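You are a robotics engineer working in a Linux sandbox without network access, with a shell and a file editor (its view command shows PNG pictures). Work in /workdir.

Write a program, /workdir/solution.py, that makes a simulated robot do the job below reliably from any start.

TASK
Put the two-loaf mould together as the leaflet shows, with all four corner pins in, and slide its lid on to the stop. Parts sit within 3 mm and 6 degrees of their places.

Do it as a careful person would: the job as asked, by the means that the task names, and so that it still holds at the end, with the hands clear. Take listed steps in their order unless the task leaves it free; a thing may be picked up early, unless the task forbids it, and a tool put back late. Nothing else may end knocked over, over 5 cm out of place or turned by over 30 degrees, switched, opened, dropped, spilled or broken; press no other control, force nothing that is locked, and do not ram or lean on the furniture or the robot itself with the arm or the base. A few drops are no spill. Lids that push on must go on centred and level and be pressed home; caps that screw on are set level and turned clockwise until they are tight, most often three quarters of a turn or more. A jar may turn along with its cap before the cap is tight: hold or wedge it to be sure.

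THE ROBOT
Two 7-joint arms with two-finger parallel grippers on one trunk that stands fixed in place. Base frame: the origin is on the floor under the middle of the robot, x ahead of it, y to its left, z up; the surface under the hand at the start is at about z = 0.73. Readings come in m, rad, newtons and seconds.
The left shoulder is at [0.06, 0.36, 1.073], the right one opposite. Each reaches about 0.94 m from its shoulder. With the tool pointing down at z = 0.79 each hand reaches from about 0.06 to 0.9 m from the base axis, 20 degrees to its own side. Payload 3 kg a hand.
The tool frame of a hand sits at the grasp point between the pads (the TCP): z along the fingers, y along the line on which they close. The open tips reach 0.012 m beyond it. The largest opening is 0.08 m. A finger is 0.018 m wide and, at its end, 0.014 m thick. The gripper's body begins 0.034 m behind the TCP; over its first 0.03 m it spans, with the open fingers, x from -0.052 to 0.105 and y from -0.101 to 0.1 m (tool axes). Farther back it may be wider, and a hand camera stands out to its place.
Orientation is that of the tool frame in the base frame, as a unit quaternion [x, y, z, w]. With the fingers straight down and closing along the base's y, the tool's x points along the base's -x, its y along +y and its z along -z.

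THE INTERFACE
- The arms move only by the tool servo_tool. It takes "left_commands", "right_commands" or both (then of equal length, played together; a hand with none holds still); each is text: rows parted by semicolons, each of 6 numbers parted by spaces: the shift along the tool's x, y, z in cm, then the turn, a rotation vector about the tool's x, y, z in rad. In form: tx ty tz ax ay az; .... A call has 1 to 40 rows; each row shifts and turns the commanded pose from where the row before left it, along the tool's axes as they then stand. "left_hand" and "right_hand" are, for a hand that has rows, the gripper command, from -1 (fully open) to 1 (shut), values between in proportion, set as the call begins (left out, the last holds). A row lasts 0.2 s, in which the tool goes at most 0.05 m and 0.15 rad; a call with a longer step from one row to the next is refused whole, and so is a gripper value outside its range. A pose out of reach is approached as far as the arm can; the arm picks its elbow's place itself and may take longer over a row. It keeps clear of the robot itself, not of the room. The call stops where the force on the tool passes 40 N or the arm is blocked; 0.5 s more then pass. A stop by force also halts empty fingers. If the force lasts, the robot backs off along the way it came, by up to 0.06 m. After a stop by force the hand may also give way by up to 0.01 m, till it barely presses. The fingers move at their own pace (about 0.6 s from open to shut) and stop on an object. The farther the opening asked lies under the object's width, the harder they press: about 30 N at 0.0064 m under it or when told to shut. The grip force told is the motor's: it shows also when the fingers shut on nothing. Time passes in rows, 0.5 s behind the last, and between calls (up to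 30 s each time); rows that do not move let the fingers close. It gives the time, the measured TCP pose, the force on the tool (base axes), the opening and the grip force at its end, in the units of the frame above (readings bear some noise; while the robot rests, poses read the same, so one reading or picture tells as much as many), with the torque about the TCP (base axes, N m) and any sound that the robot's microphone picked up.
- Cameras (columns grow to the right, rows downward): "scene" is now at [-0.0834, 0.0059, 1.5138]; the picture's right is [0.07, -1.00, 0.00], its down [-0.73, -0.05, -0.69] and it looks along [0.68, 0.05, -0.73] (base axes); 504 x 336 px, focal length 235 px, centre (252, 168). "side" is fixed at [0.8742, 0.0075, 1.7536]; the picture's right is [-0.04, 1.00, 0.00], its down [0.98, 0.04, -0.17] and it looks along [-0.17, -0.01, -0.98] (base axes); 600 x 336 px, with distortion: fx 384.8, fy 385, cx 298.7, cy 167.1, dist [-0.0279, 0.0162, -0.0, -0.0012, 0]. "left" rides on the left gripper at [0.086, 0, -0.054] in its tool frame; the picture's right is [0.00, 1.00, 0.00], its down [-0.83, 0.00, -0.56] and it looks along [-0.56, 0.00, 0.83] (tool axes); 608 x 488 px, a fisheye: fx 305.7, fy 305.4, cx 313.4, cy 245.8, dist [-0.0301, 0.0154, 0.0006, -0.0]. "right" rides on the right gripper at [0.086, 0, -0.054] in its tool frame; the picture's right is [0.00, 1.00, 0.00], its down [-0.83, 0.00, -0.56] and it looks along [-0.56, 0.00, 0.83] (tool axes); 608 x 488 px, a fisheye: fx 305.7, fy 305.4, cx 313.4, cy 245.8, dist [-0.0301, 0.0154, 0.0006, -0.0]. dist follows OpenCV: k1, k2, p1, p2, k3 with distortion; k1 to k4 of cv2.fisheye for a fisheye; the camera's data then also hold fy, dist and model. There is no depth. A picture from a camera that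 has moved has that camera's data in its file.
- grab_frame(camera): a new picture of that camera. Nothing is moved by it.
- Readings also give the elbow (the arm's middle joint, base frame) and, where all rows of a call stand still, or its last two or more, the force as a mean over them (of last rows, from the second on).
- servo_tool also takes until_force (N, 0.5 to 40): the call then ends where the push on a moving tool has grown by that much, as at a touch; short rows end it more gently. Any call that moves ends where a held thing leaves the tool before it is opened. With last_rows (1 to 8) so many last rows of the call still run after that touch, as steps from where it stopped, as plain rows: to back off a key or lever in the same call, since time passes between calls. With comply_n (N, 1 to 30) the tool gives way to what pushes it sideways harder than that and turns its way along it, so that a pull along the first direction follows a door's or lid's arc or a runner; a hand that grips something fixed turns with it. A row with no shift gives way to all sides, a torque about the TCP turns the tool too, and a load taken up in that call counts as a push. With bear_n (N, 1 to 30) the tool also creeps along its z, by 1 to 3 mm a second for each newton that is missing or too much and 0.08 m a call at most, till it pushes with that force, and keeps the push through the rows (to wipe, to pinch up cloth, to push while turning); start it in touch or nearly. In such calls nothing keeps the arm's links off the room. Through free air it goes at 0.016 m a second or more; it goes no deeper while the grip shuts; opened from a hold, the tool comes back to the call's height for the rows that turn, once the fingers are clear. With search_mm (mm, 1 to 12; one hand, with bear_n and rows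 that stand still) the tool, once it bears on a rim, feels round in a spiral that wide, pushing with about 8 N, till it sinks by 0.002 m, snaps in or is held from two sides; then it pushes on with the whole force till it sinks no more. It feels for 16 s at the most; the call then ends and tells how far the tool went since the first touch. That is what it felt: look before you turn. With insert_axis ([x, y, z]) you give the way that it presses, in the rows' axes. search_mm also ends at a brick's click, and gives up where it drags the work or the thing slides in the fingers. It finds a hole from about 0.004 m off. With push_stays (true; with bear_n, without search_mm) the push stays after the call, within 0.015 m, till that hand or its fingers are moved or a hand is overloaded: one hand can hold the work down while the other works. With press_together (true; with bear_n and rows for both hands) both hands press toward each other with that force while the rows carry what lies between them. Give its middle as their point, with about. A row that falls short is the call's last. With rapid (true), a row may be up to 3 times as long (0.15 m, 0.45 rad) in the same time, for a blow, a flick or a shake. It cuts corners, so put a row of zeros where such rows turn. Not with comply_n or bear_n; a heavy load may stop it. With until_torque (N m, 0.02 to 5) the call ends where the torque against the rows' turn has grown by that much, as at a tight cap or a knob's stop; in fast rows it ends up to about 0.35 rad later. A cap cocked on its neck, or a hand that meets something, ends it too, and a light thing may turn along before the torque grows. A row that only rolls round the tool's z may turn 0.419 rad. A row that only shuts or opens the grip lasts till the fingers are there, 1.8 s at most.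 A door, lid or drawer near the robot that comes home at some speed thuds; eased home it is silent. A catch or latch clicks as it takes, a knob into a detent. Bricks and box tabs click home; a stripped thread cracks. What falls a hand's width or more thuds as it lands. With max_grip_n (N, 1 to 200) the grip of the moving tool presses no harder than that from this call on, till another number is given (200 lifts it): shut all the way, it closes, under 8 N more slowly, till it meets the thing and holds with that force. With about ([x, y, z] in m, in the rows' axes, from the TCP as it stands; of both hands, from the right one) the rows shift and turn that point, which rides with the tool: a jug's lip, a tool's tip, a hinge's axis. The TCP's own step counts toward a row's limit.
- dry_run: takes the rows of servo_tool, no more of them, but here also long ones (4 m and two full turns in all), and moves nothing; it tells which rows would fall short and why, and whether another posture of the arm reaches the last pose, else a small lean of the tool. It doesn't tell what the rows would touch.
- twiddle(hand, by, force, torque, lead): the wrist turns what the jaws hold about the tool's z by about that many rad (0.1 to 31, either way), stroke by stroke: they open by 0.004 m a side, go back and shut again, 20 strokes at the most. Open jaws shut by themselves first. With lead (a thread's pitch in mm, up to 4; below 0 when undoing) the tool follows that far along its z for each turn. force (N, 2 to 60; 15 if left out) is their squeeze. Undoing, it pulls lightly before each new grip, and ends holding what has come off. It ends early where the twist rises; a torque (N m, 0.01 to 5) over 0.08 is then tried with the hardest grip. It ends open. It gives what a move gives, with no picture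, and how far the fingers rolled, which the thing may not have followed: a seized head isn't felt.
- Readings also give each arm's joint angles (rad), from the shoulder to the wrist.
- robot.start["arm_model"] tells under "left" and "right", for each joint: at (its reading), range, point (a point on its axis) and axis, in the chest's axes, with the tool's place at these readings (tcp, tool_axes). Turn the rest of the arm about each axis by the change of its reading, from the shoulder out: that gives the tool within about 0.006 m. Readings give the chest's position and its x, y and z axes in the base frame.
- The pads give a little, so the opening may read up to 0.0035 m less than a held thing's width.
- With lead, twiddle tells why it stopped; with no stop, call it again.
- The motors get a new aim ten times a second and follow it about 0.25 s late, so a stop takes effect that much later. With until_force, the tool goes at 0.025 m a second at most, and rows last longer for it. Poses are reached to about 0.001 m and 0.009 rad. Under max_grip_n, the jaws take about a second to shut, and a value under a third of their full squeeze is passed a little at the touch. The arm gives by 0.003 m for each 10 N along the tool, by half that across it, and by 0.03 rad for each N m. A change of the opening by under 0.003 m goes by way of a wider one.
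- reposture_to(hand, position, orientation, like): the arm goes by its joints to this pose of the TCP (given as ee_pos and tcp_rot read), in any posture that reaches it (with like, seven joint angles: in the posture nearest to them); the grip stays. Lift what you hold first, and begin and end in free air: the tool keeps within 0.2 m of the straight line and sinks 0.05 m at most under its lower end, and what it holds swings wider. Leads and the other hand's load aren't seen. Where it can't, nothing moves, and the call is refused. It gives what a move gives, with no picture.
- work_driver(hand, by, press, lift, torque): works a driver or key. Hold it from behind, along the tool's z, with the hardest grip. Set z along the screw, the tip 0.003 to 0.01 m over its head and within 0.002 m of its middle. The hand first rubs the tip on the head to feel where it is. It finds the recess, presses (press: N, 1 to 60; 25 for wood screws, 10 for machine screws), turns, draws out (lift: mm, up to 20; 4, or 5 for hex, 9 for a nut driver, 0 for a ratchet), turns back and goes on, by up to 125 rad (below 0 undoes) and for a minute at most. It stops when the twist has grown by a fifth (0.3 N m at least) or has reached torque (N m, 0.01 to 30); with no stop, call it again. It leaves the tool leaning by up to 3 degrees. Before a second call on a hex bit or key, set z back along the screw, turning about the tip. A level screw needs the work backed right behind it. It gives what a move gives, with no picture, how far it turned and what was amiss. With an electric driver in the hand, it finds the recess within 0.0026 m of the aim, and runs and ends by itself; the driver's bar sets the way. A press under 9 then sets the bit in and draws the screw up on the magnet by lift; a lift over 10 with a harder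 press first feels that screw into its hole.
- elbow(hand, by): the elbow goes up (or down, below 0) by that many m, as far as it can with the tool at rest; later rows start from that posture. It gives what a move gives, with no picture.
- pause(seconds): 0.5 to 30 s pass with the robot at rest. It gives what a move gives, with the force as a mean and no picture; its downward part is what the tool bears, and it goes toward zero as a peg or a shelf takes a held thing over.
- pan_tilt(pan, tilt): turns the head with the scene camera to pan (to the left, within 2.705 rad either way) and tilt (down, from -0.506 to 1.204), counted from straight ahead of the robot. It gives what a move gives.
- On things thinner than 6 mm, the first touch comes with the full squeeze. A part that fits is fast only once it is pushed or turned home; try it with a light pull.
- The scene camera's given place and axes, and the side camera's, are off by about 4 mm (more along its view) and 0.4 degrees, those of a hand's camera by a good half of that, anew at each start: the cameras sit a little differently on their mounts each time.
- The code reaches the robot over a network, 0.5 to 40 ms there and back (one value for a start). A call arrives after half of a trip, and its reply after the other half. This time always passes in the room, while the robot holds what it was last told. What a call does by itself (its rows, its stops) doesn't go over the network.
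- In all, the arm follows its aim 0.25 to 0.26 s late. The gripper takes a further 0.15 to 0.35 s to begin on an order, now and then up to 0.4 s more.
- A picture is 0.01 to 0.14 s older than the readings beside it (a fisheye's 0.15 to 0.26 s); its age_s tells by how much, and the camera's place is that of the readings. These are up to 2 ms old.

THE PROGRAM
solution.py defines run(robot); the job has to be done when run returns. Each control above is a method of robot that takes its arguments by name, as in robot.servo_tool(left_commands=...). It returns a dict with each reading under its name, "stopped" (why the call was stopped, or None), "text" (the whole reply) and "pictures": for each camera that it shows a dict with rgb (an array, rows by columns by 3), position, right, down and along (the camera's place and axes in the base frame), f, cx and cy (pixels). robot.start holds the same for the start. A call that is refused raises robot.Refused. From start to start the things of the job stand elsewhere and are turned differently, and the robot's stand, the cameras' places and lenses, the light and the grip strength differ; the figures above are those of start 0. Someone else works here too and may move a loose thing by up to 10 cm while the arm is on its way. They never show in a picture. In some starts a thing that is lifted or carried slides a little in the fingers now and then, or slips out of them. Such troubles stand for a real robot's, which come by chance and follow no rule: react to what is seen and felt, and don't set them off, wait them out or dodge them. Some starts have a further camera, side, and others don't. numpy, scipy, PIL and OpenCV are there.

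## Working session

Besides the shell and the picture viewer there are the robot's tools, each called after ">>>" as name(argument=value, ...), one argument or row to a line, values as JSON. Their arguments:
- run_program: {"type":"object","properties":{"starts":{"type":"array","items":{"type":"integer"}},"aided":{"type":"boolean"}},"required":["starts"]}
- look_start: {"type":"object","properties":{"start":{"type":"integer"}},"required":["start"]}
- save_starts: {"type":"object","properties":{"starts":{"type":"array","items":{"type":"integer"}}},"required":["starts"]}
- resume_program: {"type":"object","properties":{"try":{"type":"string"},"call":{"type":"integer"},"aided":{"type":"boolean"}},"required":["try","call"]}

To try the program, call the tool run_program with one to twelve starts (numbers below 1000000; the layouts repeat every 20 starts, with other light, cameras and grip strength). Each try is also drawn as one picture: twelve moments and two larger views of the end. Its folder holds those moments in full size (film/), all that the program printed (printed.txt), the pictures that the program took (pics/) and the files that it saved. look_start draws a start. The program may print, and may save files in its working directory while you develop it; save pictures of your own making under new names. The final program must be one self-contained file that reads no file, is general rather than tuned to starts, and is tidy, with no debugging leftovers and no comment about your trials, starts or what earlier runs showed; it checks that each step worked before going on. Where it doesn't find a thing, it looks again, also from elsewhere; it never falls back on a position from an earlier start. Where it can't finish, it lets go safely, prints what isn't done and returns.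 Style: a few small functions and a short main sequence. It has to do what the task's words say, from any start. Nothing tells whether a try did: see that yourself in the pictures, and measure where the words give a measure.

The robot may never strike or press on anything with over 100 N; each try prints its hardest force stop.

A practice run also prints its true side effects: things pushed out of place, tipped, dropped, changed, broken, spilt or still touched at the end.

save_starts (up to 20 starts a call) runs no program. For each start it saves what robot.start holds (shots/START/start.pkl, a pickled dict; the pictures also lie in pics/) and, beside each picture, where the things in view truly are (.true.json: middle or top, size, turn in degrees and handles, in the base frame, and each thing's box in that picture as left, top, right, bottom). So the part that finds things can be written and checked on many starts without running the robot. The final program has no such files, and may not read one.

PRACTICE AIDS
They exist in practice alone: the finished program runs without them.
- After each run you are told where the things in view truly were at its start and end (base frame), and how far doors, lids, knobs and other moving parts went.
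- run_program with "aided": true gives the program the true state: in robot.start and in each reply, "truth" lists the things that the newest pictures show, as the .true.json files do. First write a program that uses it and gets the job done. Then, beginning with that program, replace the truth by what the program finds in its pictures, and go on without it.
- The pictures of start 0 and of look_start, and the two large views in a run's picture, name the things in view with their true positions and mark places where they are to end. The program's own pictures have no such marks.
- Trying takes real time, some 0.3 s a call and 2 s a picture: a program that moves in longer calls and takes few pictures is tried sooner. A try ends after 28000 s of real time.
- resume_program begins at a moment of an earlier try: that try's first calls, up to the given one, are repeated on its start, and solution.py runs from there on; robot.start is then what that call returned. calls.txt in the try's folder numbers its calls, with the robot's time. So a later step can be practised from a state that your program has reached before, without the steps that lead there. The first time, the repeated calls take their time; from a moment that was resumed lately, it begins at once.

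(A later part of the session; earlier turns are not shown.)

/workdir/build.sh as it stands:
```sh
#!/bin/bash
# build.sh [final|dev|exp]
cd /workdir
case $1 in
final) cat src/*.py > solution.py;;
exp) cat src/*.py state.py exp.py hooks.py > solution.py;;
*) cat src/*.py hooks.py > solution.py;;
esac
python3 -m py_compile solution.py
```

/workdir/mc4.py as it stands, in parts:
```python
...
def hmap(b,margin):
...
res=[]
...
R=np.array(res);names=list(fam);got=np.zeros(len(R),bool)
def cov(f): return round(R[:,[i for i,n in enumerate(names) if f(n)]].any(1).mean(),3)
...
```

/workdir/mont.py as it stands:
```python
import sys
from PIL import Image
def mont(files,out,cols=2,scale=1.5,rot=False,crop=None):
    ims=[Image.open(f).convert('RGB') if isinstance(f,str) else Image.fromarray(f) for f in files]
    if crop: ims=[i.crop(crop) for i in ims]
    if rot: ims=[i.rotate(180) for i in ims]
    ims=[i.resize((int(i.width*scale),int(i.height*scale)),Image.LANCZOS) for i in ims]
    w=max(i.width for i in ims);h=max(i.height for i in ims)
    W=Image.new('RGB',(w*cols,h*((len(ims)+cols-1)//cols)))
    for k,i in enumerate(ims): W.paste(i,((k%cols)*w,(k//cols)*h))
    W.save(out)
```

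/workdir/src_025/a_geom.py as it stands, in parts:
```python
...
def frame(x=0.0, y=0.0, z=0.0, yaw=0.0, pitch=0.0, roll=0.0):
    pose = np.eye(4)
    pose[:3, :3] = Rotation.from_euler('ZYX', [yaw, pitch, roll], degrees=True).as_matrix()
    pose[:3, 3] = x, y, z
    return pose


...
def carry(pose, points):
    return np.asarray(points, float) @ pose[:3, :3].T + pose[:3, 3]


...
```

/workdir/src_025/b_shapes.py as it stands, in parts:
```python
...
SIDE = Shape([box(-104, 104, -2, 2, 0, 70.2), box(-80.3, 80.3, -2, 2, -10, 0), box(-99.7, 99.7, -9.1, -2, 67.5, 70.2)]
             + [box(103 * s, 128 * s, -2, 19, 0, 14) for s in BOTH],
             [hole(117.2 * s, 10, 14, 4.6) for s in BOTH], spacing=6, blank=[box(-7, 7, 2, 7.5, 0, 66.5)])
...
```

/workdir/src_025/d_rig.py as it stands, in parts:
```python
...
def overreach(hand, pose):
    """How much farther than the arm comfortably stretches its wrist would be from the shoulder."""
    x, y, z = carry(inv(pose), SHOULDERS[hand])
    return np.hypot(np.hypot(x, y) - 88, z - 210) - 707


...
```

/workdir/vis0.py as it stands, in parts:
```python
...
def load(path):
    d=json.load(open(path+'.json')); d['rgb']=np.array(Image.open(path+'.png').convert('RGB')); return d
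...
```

View /workdir/o.png

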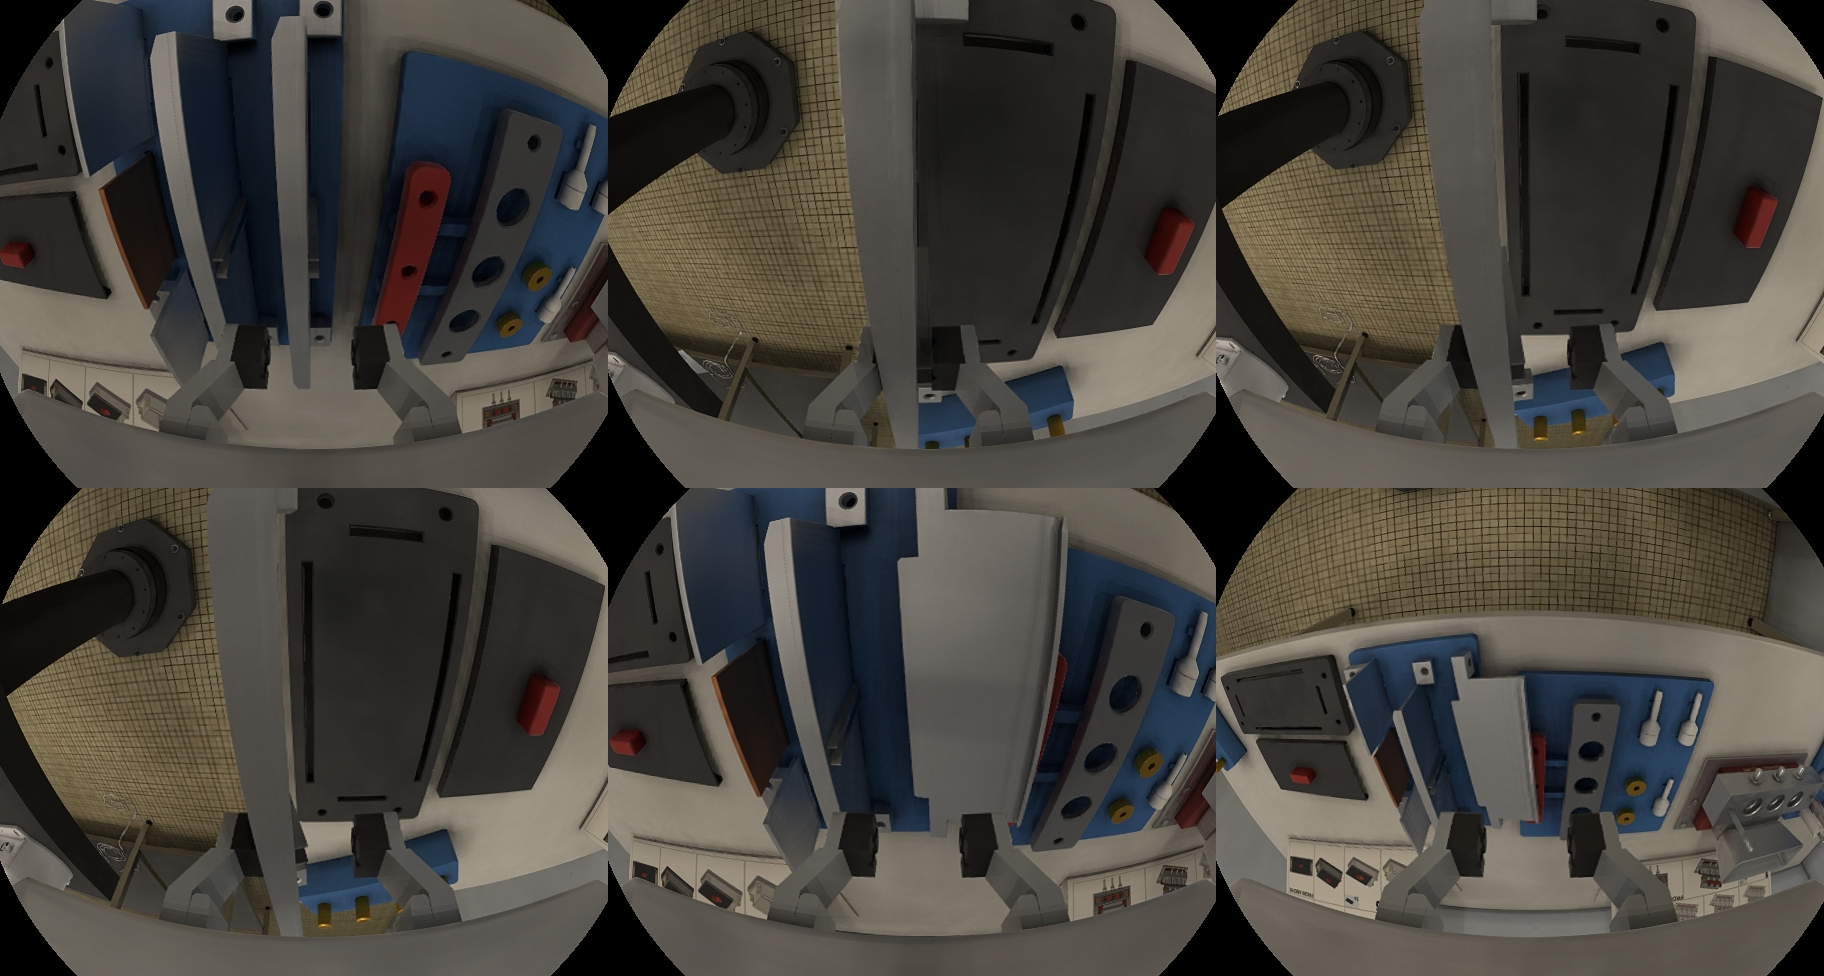

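View /workdir/o2.png

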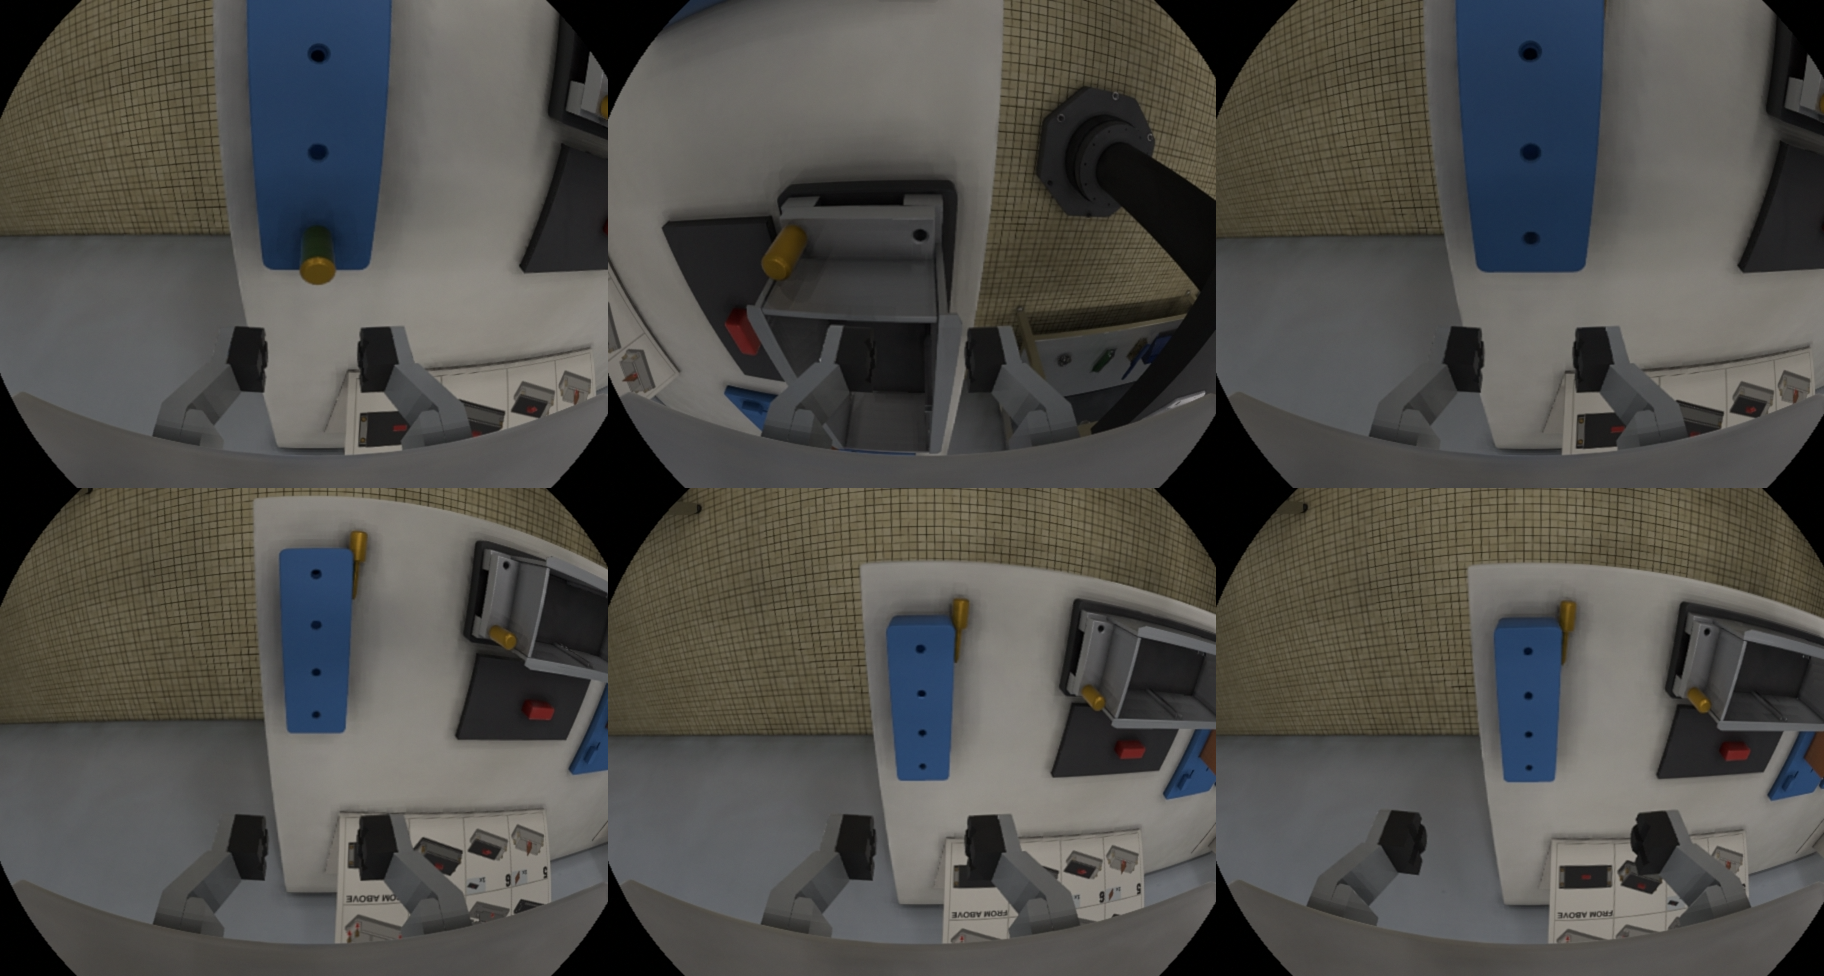

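```bash
cd /workdir && cp exp.py exp_drop.py && cat > exp.py <<'E'
_in=install
def install(bench,part):
    if part.shape is SIDE: _in(bench,part)
E
./build.sh exp; cat mc4.py
```

```text
from dev import *
import itertools
rng=np.random.default_rng(0)
C=1.5;X0,Y0=300,-660
def hmap(b,margin):
    xs,ys=np.arange(X0,1300,C),np.arange(Y0,400,C)
    H=np.full((len(xs),len(ys)),TABLE,np.float32)
    for body in b.bodies:
        if body.known():
            pose=body.place()
            for lo,hi in body.shape.boxes:
                q=carry(pose,[(lo[0],lo[1],hi[2]),(hi[0],lo[1],hi[2]),(hi[0],hi[1],hi[2]),(lo[0],hi[1],hi[2])])
                L=np.zeros_like(H);cv2.fillConvexPoly(L,np.round((q[:,1::-1]-(Y0,X0))/C).astype(np.int32),float(q[0,2]));H=np.maximum(H,L)
    return cv2.dilate(H,np.ones((2*margin+1,)*2)) if margin else H
def at(H,p): return H[((p[...,0]-X0)/C).round().astype(int),((p[...,1]-Y0)/C).round().astype(int)]
def pts(boxes): return np.concatenate([np.stack(np.meshgrid(*[np.linspace(l,h,int((h-l)/s)+2) for l,h,s in zip(lo,hi,(6,6,30))]),-1).reshape(-1,3) for lo,hi in boxes])
def hp(o):
    B=hand_boxes(o);B[3:5,0,2]=-10;return pts(B)
fam={}
for l in (0,-30,-15,20):
  for x,y,yaw,w,ts in ((0,0,0,15.6,(0,20)),(36,0,0,5.8,(0,22,45)),(46,0,0,5.8,(0,22,45)),(20,0,90,68,(0,)),(20,5.5,90,68,(0,))):
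    for t in ts:
        P=hp(w+8+0.4*t);fam[f'l{l} x{x} y{y} t{t}']=[(frame(x,e*y,5+abs(l)/12,yaw+s*t+u,-l),P) for s in ((1,-1) if t else (1,)) for e in ((1,-1) if y else (1,)) for u in (0,180)]
res=[]
for d in sorted(glob.glob('runs/020_start*'))[:12]:
    S=shots(d[5:]);i=[i for i,s in enumerate(S) if dict((n,br) for n,p,br in s['world'])['pin 1']=='right'][0]
    for k in range(4):
        b,v=bench_at(S,i);pins=b.parts[4:8]
        for j,p in enumerate(pins): s=p.seat if j<k else p.home;p.pose,p.bearer=s.pose,s.bearer
        pins[k].pose=pins[k].bearer=None
        H0,H1=hmap(b,0),hmap(b,1)
        A,e=pins[k].home.place()[:2,3],pins[k].seat.place()[:2,3];n=0
        while n<12:
            c=A+(e-A)/np.linalg.norm(e-A)*rng.uniform(0,150)+rng.normal(0,40,2);yaw=rng.uniform(-180,180)
            if c[0]<560 or c[1]<-378: continue
            F=frame(*c,0,yaw);z=at(H0,F[:3,3]);F[2,3]=z+7.8
            def ok(F): return not(at(H0,carry(F,[(x,y,0) for x in (-14,0,14) for y in (-7,0,7)])).max()>z+1 or at(H0,carry(F,[(x,0,0) for x in (20,30,40,54)])).max()>z+5)
            if z>750 or not ok(F): continue
            sg=rng.choice((-1,1))
            for _ in range(rng.integers(0,40)):
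                for G in (frame(0,sg),frame(0,sg,0,2),frame(0,sg,0,-2),frame(0,0,0,2*sg),):
                    if ok(F@G): F=F@G;break
            if F[0,3]<552 or F[1,3]<-384: continue
            F[2,3]=at(H0,F[:3,3])+7.8
            n+=1
            def free(g,P):
                g=F@g;q=carry(g,P);return (q[:,2]>at(H1,q)).all() and abs(wrap(yaw_of(g)-np.degrees(np.arctan2(g[1,3]+360,g[0,3]-60))-45))<160 and overreach('right',g)<0
            res.append([any(free(*c) for c in L) for L in fam.values()])
R=np.array(res);names=list(fam);got=np.zeros(len(R),bool)
def cov(f): return round(R[:,[i for i,n in enumerate(names) if f(n)]].any(1).mean(),3)
for L in (('l0 ',),('l0 ','l-30'),('l0 ','l20'),('l0 ','l-15'),('l0 ','l-30','l20'),('l',)): print(L,cov(lambda n:n.startswith(L)))
for _ in range(9):
    i=(R|got[:,None]).mean(0).argmax();got|=R[:,i];print(names[i],round(got.mean(),3))
```

>>> run_program(
  starts=[68],
  aided=true,
)

```text
start 68: the program ran to its end; ended at 152 s after 82 calls; force stops 0; side effects: none; picture: runs/027_start68/film.png
truly, at the start (base frame, m): black mould base middle [0.846, -0.087, 0.738], turned -83.0 degrees; black sliding lid middle [0.692, -0.009, 0.747], turned -92.0 degrees; long mould side middle [0.714, 0.227, 0.776], turned 3.0 degrees; short mould end middle [0.624, 0.153, 0.775], turned 3.0 degrees; long mould side middle [0.712, 0.271, 0.776], turned 3.0 degrees; short mould end middle [0.812, 0.162, 0.775], turned 3.0 degrees; copper divider middle [0.717, 0.166, 0.769], turned 3.0 degrees; brass corner pin middle [0.601, -0.29, 0.771], turned -69.0 degrees; brass corner pin middle [0.643, -0.274, 0.771], turned -69.0 degrees; brass corner pin middle [0.685, -0.257, 0.771], turned -69.0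 degrees; brass corner pin middle [0.727, -0.241, 0.771], turned -69.0 degrees; pin holder middle [0.664, -0.266, 0.752], turned 21.0 degrees; slotted holder middle [0.715, 0.21, 0.745], turned 3.0 degrees; red press bar middle [0.75, 0.338, 0.76], turned 0.0 degrees; grey clamp plate middle [0.75, 0.406, 0.76], turned 0.0 degrees; white nozzle middle [0.657, 0.48, 0.75], turned -90.0 degrees
truly, at the end (base frame, m): black mould base middle [0.632, -0.037, 0.738], turned -90.0 degrees; black sliding lid middle [0.764, -0.034, 0.747], turned -90.0 degrees; long mould side middle [0.67, -0.037, 0.776], turned 90.0 degrees; short mould end middle [0.624, 0.153, 0.775], turned 3.0 degrees; long mould side middle [0.593, -0.037, 0.776], turned -90.0 degrees; short mould end middle [0.812, 0.162, 0.775], turned 3.0 degrees; copper divider middle [0.717, 0.166, 0.769], turned 3.0 degrees; brass corner pin middle [0.601, -0.29, 0.771], turned -69.0 degrees; brass corner pin middle [0.643, -0.274, 0.771], turned -69.0 degrees; brass corner pin middle [0.685, -0.257, 0.771], turned -69.0 degrees; brass corner pin middle [0.727, -0.241, 0.771], turned -69.0 degrees; white nozzle middle [0.657, 0.48, 0.75], turned -90.0 degrees; white nozzle middle [0.657, 0.535, 0.75], turned -90.0 degrees; pin holder middle [0.664, -0.266, 0.752], turned 21.0 degrees; grey clamp plate middle [0.75, 0.406, 0.76], turned 0.0 degrees; red press bar middle [0.75, 0.338, 0.76], turned 0.0 degrees
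```

```bash
cd /workdir && sed -n '/== install near/,$p' runs/027_start68/printed.txt | cut -c1-190 | grep -v 'refine near side\|refine far side' | head -70; python3 - <<'E'
import json,numpy as np
for n in (61,72,81,87):
    d=json.load(open(f'runs/026_start68/pics/{n:03d}_left.json'));print(n,np.round(np.array(d['position'])*1000,1),np.round(d['right'],3))
E
grep -n 'servo\|pause\|grab' runs/026_start68/calls.txt | sed -n '49,64p' | awk '{print $2,$4}' | tr '\n' ' '
```

```text
== install near side
  #38 t80/96 l [713.0 267.7 911.0 2.4 -0.3 -0.2] e[1.1 -0.9 1.0|-0.2 -0.3 -0.2] F[-0.3 0.8 -0.3] T[0.02 0.01 0.02] w30.2 g0 
  #39 t83/98 l [711.0 270.2 863.3 2.5 0.2 0.0] e[-0.9 1.6 -0.3|-0.1 0.2 0.0] F[0.5 -0.6 -0.4] T[0.00 0.01 0.01] w30.2 g0 
  shot 6 left #41
      TRUE white nozzle [657. 480. 750.] yaw -90.0 tilt 90
    refine rack 0.79 [ 0.63  0.02  0.    0.    0.   -0.  ] -> [715.12 210.25   2.58]
  #42 t86/103 l [711.8 269.8 832.9 2.5 0.2 0.0] e[-0.7 1.1 -0.7|-0.1 0.2 0.0] F[0.0 0.8 0.7] T[0.01 0.00 0.03] w30.2 g0 
  #43 t87/103 l [711.8 268.9 833.9 2.5 0.2 0.0] e[-0.7 0.2 0.3|-0.1 0.2 0.0] F[0.4 0.5 1.1] T[-0.02 0.01 -0.01] w30.2 g0 
  #44 t88/104 l [712.8 268.7 834.0 2.5 0.2 0.0] e[0.3 0.0 0.4|-0.1 0.2 0.0] F[0.0 0.9 0.4] T[0.00 0.02 -0.02] w30.2 g0 
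  #45 t90/105 l [713.7 269.6 803.3 2.5 0.2 0.0] e[1.2 0.9 -0.3|-0.1 0.2 0.0] F[0.3 0.0 0.4] T[-0.02 0.01 0.01] w30.2 g0 
  #46 t91/108 l [713.6 269.2 803.3 2.5 -0.2 -0.1] e[1.1 0.5 -0.3|-0.1 -0.2 -0.1] F[-1.1 -1.4 0.5] T[0.00 -0.05 0.03] w8.9 g27 
  #47 t94/112 l [712.9 269.2 909.6 2.5 -0.2 -0.0] e[0.4 0.5 -0.4|-0.1 -0.2 -0.0] F[0.9 0.5 -2.4] T[-0.03 -0.01 0.01] w8.9 g26 
  #48 t97/117 l [591.8 -33.4 909.6 -90.0 -0.4 -0.2] e[2.3 1.0 -0.4|0.3 -0.2 -0.2] F[1.2 0.6 -2.6] T[-0.03 0.04 0.01] w8.9 g27 
  #49 t100/122 l [588.0 -35.6 829.4 -90.4 0.1 -0.2] e[-1.5 -1.2 -2.3|-0.1 0.3 -0.2] F[0.7 -1.1 -1.8] T[-0.02 0.01 0.01] w8.9 g27 
  shot 7 left #51
      TRUE long mould side [591. -34. 802.] yaw -90.0 tilt 0
    refine base 0.78 [ 0.24 -0.75  0.    0.    0.   -0.16] -> [630.25 -33.71 -90.5 ]
  HELD near side [-0.14  0.13  0.1   0.01  0.01 -0.05]
  #52 t103/128 l [588.4 -34.4 816.0 -90.4 0.1 -0.1] e[-0.2 0.2 -2.6|0.0 0.3 -0.1] F[-0.2 0.6 -4.0] T[0.01 -0.03 0.00] w8.9 g27 
  #53 t104/129 l [588.4 -34.2 818.2 -90.7 0.0 0.2] e[-0.2 0.4 -0.4|-0.3 0.2 0.2] F[-0.4 0.3 -2.9] T[0.01 0.00 0.02] w8.9 g27 
  #54 t106/132 l [588.9 -35.2 803.3 -90.5 -0.2 0.3] e[0.3 -0.6 2.7|-0.0 0.1 0.3] F[0.6 1.3 2.9] T[-0.05 -0.06 0.10] w8.9 g27 
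   lead [ 0.5   0.63 -0.31]
  #55 t108/134 l [588.9 -35.1 803.4 -90.6 0.0 0.3] e[0.3 -0.5 2.8|-0.2 0.2 0.3] F[-1.1 0.1 0.2] T[-0.01 0.01 0.00] w29.9 g0 
  #56 t109/135 l [587.0 -35.3 861.4 -90.5 0.0 0.3] e[-1.6 -0.7 0.8|-0.0 0.2 0.3] F[0.2 -0.4 -0.6] T[0.03 0.07 -0.04] w29.9 g0 
  shot 8 left #58
      TRUE long mould side [592. -34. 776.] yaw -90.0 tilt 0
    refine base 0.83 [-0.24  0.24  0.    0.    0.   -0.12] -> [630.49 -33.47 -90.62]
   sight near side ok
== install far side
  #59 t114/141 l [719.0 224.1 907.9 -177.7 -0.3 0.1] e[4.5 -0.6 -2.1|-0.3 -0.3 0.1] F[-0.1 -1.4 0.3] T[0.05 -0.01 0.05] w29.9 g0 
  #60 t116/142 l [712.8 225.1 864.3 -177.3 0.2 0.1] e[-1.7 0.4 0.7|0.2 0.2 0.1] F[-1.0 0.2 0.7] T[-0.01 -0.02 0.01] w29.9 g0 
  shot 9 left #62
    refine rack 0.84 [ 0.57  0.52  0.    0.    0.   -0.09] -> [715.67 210.8    2.49]
  #63 t120/147 l [711.9 225.9 832.6 -177.3 0.1 0.1] e[-3.1 0.6 -1.0|0.3 0.1 0.1] F[-0.9 -0.4 0.0] T[-0.02 -0.01 -0.01] w29.9 g0 
  #64 t120/148 l [713.7 225.9 833.4 -177.7 0.1 0.1] e[-1.3 0.6 -0.2|-0.2 0.1 0.1] F[0.3 0.4 -0.3] T[-0.04 -0.01 0.01] w29.9 g0 
  #65 t121/148 l [715.1 225.5 833.5 -177.7 0.2 0.1] e[0.1 0.2 -0.1|-0.2 0.2 0.1] F[0.5 -0.5 0.5] T[0.05 0.00 -0.03] w29.9 g0 
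  #66 t123/150 l [714.7 226.0 804.1 -177.7 0.2 0.1] e[-0.3 0.7 0.5|-0.2 0.2 0.1] F[-0.7 0.3 0.0] T[0.01 -0.04 -0.01] w29.9 g0 
  #67 t124/152 l [714.7 225.6 804.1 -177.6 0.2 0.2] e[-0.3 0.3 0.5|-0.1 0.2 0.2] F[0.0 -1.7 1.1] T[0.00 0.00 0.06] w8.6 g27 
  #68 t127/156 l [716.3 225.3 910.4 -177.7 0.1 0.1] e[1.3 0.0 0.4|-0.2 0.1 0.1] F[0.2 -0.2 -1.2] T[-0.01 0.01 0.00] w8.6 g26 
  #69 t130/161 l [672.1 -33.6 910.4 -91.1 0.7 0.3] e[0.1 0.6 0.4|-0.5 0.4 0.3] F[0.4 0.0 -2.4] T[0.01 0.05 0.01] w8.6 g27 
  #70 t133/166 l [672.7 -35.2 831.6 -90.2 0.1 0.1] e[0.7 -1.0 -0.9|0.5 -0.1 0.1] F[-0.4 -0.1 -1.5] T[0.00 -0.01 -0.01] w8.6 g27 
  shot 10 left #72
      TRUE long mould side [670. -36. 804.] yaw 90.0 tilt 0
    refine base 0.86 [ 0.12  0.26  0.    0.    0.   -0.03] -> [630.74 -33.59 -90.65]
  HELD far side [ 0.4   0.13  0.06 -0.01  0.02 -0.25]
  #73 t136/171 l [672.8 -35.4 819.3 -90.2 0.1 -0.4] e[0.7 -1.4 -0.1|0.2 -0.1 -0.4] F[0.5 -0.6 -2.1] T[0.01 -0.02 -0.01] w8.6 g27 
  #74 t137/172 l [671.8 -34.5 819.1 -90.2 0.1 0.1] e[-0.3 -0.5 -0.3|0.2 -0.1 0.1] F[-0.5 0.7 -1.5] T[-0.01 0.04 0.05] w8.6 g27 
  #75 t139/177 l [672.0 -32.1 808.9 -90.2 -0.3 0.0] e[-0.1 1.9 7.5|0.2 -0.5 -0.0] F[0.9 3.4 1.1] T[-0.03 -0.02 0.03] w8.6 g27 stopped in row 7 (left hand): touch
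   lead [1.35 0.13 4.46]
  #76 t143/185 l [672.4 -35.6 806.2 -90.3 0.7 0.2] e[0.3 -1.6 0.3|0.1 0.5 0.2] F[2.8 1.1 -0.5] T[0.25 -0.12 -0.15] w8.6 g28 
   lead [-1.07 -0.54  1.77]
  #77 t144/188 l [672.8 -36.7 804.2 -90.4 0.6 -0.0] e[0.7 -2.7 2.8|-0.0 0.4 -0.0] F[-0.4 0.8 5.4] T[0.24 0.08 -0.12] w8.6 g27 
   lead [-2.26 -0.71 -0.24]
  #78 t145/190 l [672.7 -36.8 804.3 -90.4 0.6 0.1] e[0.6 -2.8 2.9|-0.0 0.4 0.1] F[0.7 -0.2 -1.1] T[-0.03 0.00 0.00] w29.8 g0 
  #79 t147/191 l [672.5 -35.9 860.8 -90.4 0.5 0.2] e[0.4 -1.9 -0.6|-0.0 0.3 0.2] F[-0.3 0.0 -0.8] T[0.01 -0.03 -0.02] w29.8 g0 
  shot 11 left #81
      TRUE black mould base [632. -37. 738.] yaw -90.0 tilt 0
      TRUE long mould side [670. -37. 776.] yaw 90.0 tilt 0
      TRUE long mould side [593. -37. 776.] yaw -90.0 tilt 0
    refine base 0.79 [3.51 0.61 0.   0.   0.   0.05] -> [631.32 -37.11 -90.59]
   sight far side ok
== install left end
== install right end
== install pin 1
== install pin 2
== install pin 3
== install pin 4
== install divider
== install lid
== withdraw
61 [627.2 264.7 918.8] [-0.045  0.999  0.009]
72 [592.3  52.  885.4] [ 1.    -0.015 -0.   ]
81 [591.2  50.8 917.4] [ 1.    -0.012 -0.003]
87 [590.9  51.1 919.1] [ 1.    -0.012 -0.002]
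89.8 servo_tool 90.5 servo_tool 92.5 servo_tool 93.6 servo_tool 96.1 servo_tool 99.2 servo_tool 103.0 servo_tool 104.3 pause 104.3 grab_frame 105.8 servo_tool 106.6 servo_tool 108.5 servo_tool 110.0 servo_tool 111.8 servo_tool 113.1 pause 113.1 grab_frame 
```

```bash
cd /workdir && ls runs/027_start68/pics | tr '\n' ' ' && python3 - <<'E'
from mont import mont
import glob,numpy as np
from PIL import Image
g=lambda f:np.clip(np.array(Image.open(f).convert('RGB')).astype(float)*2,0,255).astype('u1')
L=sorted(glob.glob('runs/027_start68/pics/*_left.png'))
mont([g(L[-5]),g('runs/026_start68/pics/072_left.png'),g('runs/026_start68/pics/081_left.png')],'o.png',cols=3,scale=2.0,crop=(170,0,450,470))
E
```

```text
000_left.json 000_left.png 000_right.json 000_right.png 000_scene.json 000_scene.png 000_side.json 000_side.png 003_right.json 003_right.png 008_left.json 008_left.png 014_left.json 014_left.png 028_right.json 028_right.png 038_right.json 038_right.png 049_left.json 049_left.png 054_left.json 054_left.png 066_left.json 066_left.png 075_left.json 075_left.png 080_left.json 080_left.png 092_left.json 092_left.png 103_left.json 103_left.png 
```

View /workdir/o.png

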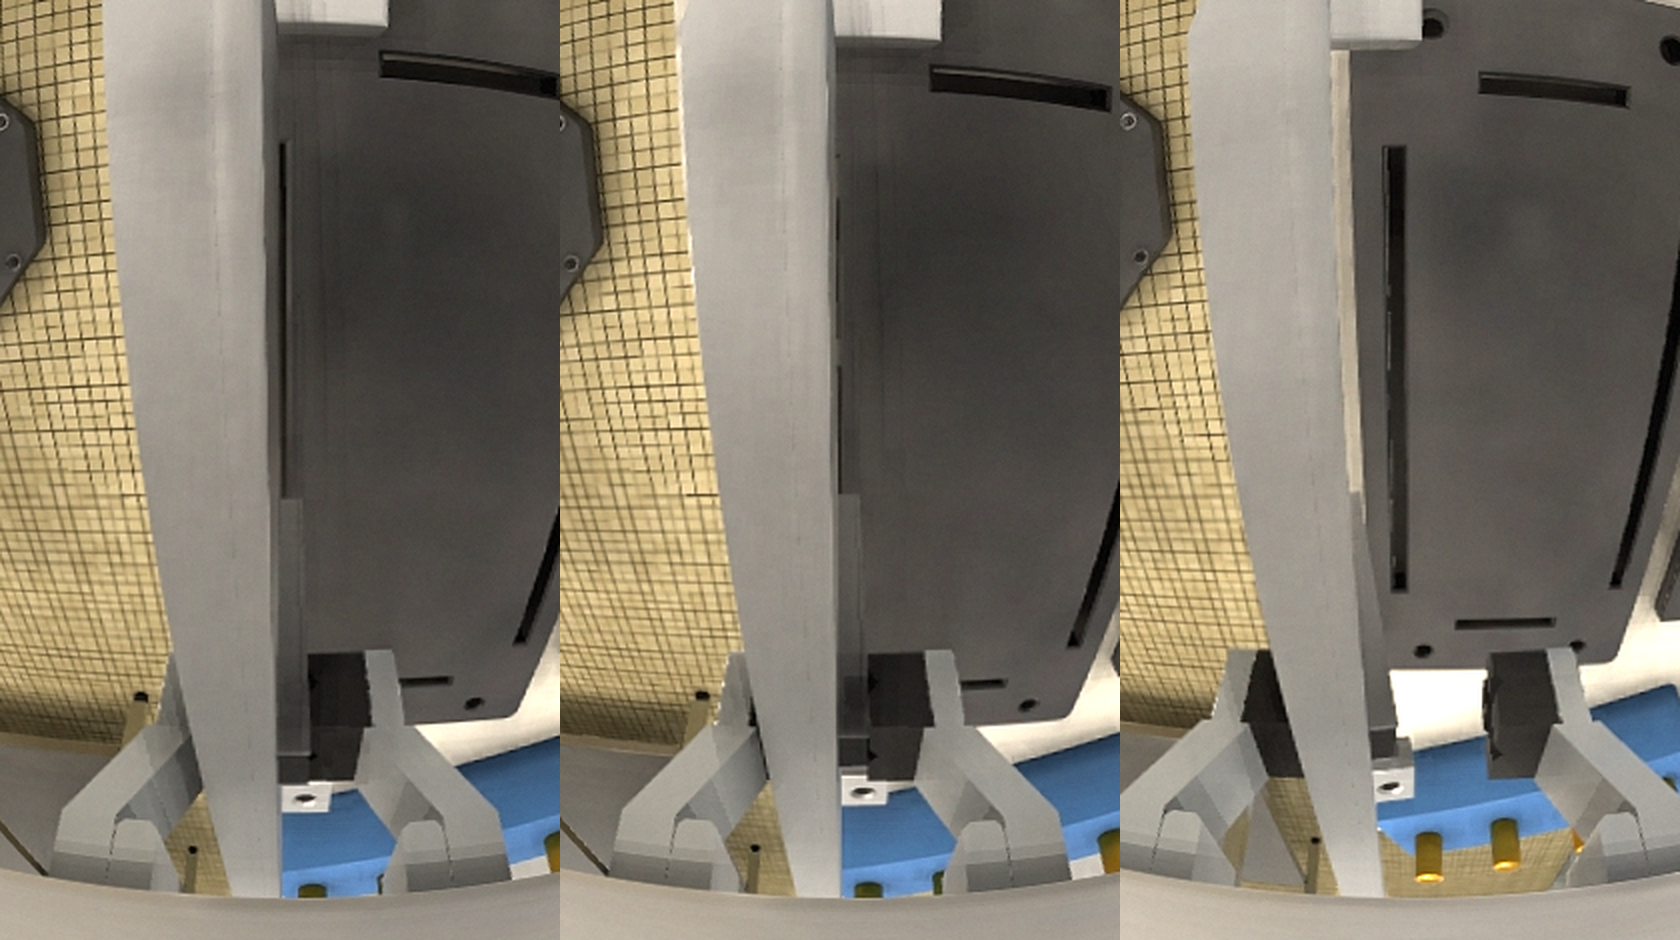

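```bash
cd /workdir && python3 - <<'E'
s=open('mc4.py').read()
s=s.replace("for l in (0,-30,-15,20):","for l in (0,-30,-15,20,-45):").replace("(20,5.5,90,68,(0,))","(20,5.5,90,68,(0,)),(20,13,90,68,(0,))")
s=s.replace("res.append([any","POS.append((d,F,k,b));res.append([any").replace("res=[]","res=[];POS=[]")
s=s[:s.index("for L in (('l0 ',)")]
s+='''
for L in (('l0 ',),('l0 ','l-30'),('l0 ','l-30','l20'),('l0 ','l-30','l-45'),('l',)): print(L,cov(lambda n:n.startswith(L) and 'y13' not in n),cov(lambda n:n.startswith(L)))
for _ in range(9):
    i=(R|got[:,None]).mean(0).argmax();got|=R[:,i];print(names[i],round(got.mean(),3))
ok=R[:,[i for i,n in enumerate(names) if n.startswith(('l0 ','l-30'))]].any(1)
ims=[]
for d in sorted({p[0] for p in POS})[:8]:
    b=[p[3] for p in POS if p[0]==d][0];H=hmap(b,0);im=cv2.cvtColor(np.clip((H-720)*2.2,0,255).astype('u1'),cv2.COLOR_GRAY2BGR);im=cv2.resize(im,None,fx=2,fy=2)
    for (dd,F,k,_),o in zip(POS,ok):
        if dd!=d: continue
        f=lambda x:tuple(((carry(F,(x,0,0))[1::-1]-(Y0,X0))/C*2).astype(int).tolist())
        c=(0,200,0) if o else (0,0,255);cv2.line(im,f(-8),f(8),c,1 if o else 14);cv2.line(im,f(0),f(54),c,1 if o else 3)
    ims.append(im[300:820,340:780])
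cv2.imwrite('o.png',np.vstack([np.hstack(ims[:4]),np.hstack(ims[4:8])]))
'''
open('mc5.py','w').write(s)
E
time python3 mc5.py
```

```text
('l0 ',) 0.649 0.696
('l0 ', 'l-30') 0.694 0.738
('l0 ', 'l-30', 'l20') 0.698 0.741
('l0 ', 'l-30', 'l-45') 0.696 0.74
('l',) 0.7 0.748
l0 x36 y0 t45 0.366
l0 x20 y13 t0 0.517
l0 x0 y0 t20 0.639
l0 x46 y0 t22 0.665
l-30 x20 y13 t0 0.682
l-15 x20 y13 t0 0.694
l0 x46 y0 t45 0.703
l-30 x0 y0 t20 0.712
l0 x20 y0 t0 0.719
real	0m19.346s
user	0m17.479s
sys	0m2.024s
```

View /workdir/o.png

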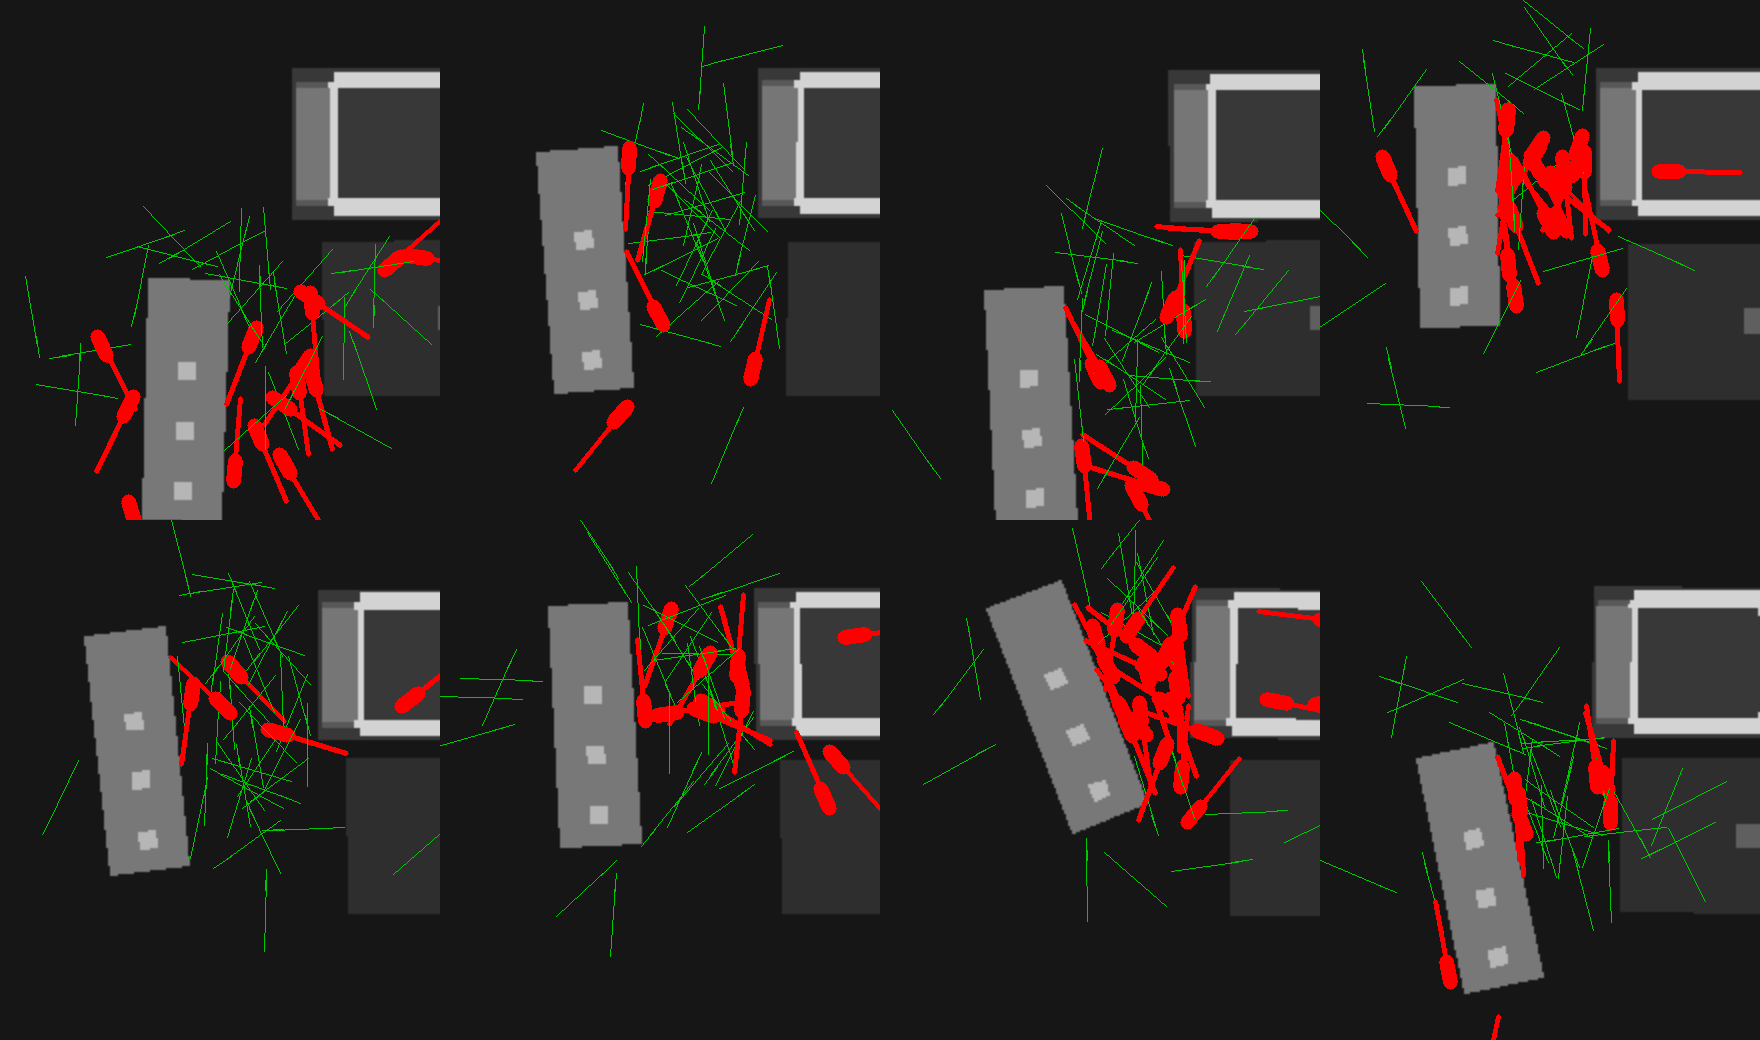

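```bash
cd /workdir && sed -e 's/s=p.seat if j<k else p.home/s=p.seat if j!=k else p.home/' mc5.py > mc6.py && python3 mc6.py
```

```text
('l0 ',) 0.639 0.688
('l0 ', 'l-30') 0.688 0.736
('l0 ', 'l-30', 'l20') 0.693 0.738
('l0 ', 'l-30', 'l-45') 0.693 0.74
('l',) 0.7 0.747
l0 x36 y0 t45 0.363
l0 x20 y13 t0 0.514
l0 x0 y0 t20 0.635
l0 x46 y0 t45 0.663
l-30 x20 y13 t0 0.684
l0 x36 y0 t22 0.694
l-30 x46 y0 t22 0.705
l-30 x20 y5.5 t0 0.714
l0 x20 y5.5 t0 0.72
```

View /workdir/o.png

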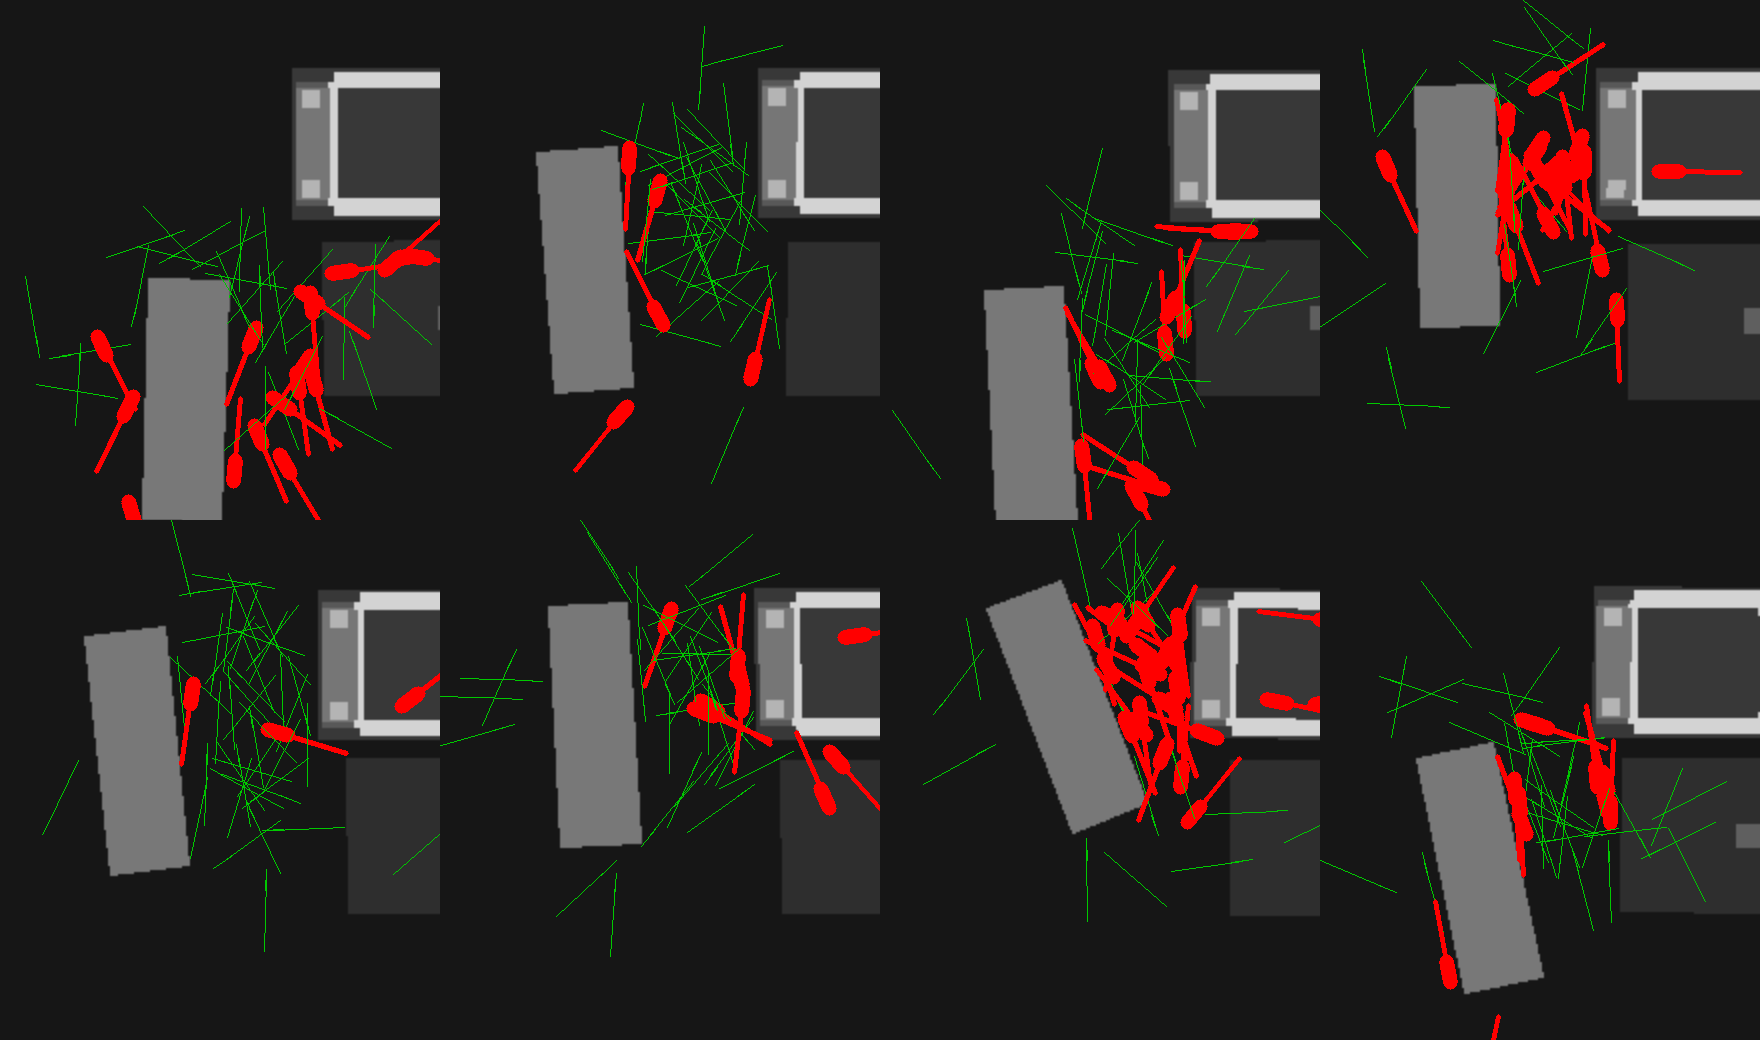

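```bash
cd /workdir && python3 - <<'E'
s=open('mc5.py').read()
s=s.replace("H0,H1=hmap(b,0),hmap(b,1)","H0,H1=hmap(b,0),hmap(b,1);P0=b.block.pose;b.block.pose=P0@frame(0,-SH);H2=hmap(b,1);b.block.pose=P0")
s=s.replace("(q[:,2]>at(H1,q)).all() and","((q[:,2]>at(H1,q)).all() or (q[:,2]>at(H2,q)).all()) and").replace("overreach('right',g)<0","overreach('right',g)<RE")
s=s.replace("C=1.5;","SH,RE=map(float,sys.argv[1:3]);C=1.5;")
s=s.replace("for _ in range(9):","for _ in range(0):")
open('mc6.py','w').write(s)
E
for a in "0 40" "0 400" "40 0" "40 40"; do echo $a; python3 mc6.py $a; done
```

```text
0 40
('l0 ',) 0.677 0.729
('l0 ', 'l-30') 0.719 0.762
('l0 ', 'l-30', 'l20') 0.722 0.769
('l0 ', 'l-30', 'l-45') 0.72 0.766
('l',) 0.724 0.778
0 400
('l0 ',) 0.689 0.741
('l0 ', 'l-30') 0.733 0.778
('l0 ', 'l-30', 'l20') 0.733 0.781
('l0 ', 'l-30', 'l-45') 0.734 0.78
('l',) 0.734 0.788
40 0
('l0 ',) 0.776 0.797
('l0 ', 'l-30') 0.849 0.884
('l0 ', 'l-30', 'l20') 0.851 0.885
('l0 ', 'l-30', 'l-45') 0.865 0.887
('l',) 0.87 0.891
40 40
('l0 ',) 0.806 0.828
('l0 ', 'l-30') 0.866 0.901
('l0 ', 'l-30', 'l20') 0.87 0.906
('l0 ', 'l-30', 'l-45') 0.882 0.905
('l',) 0.889 0.911
```

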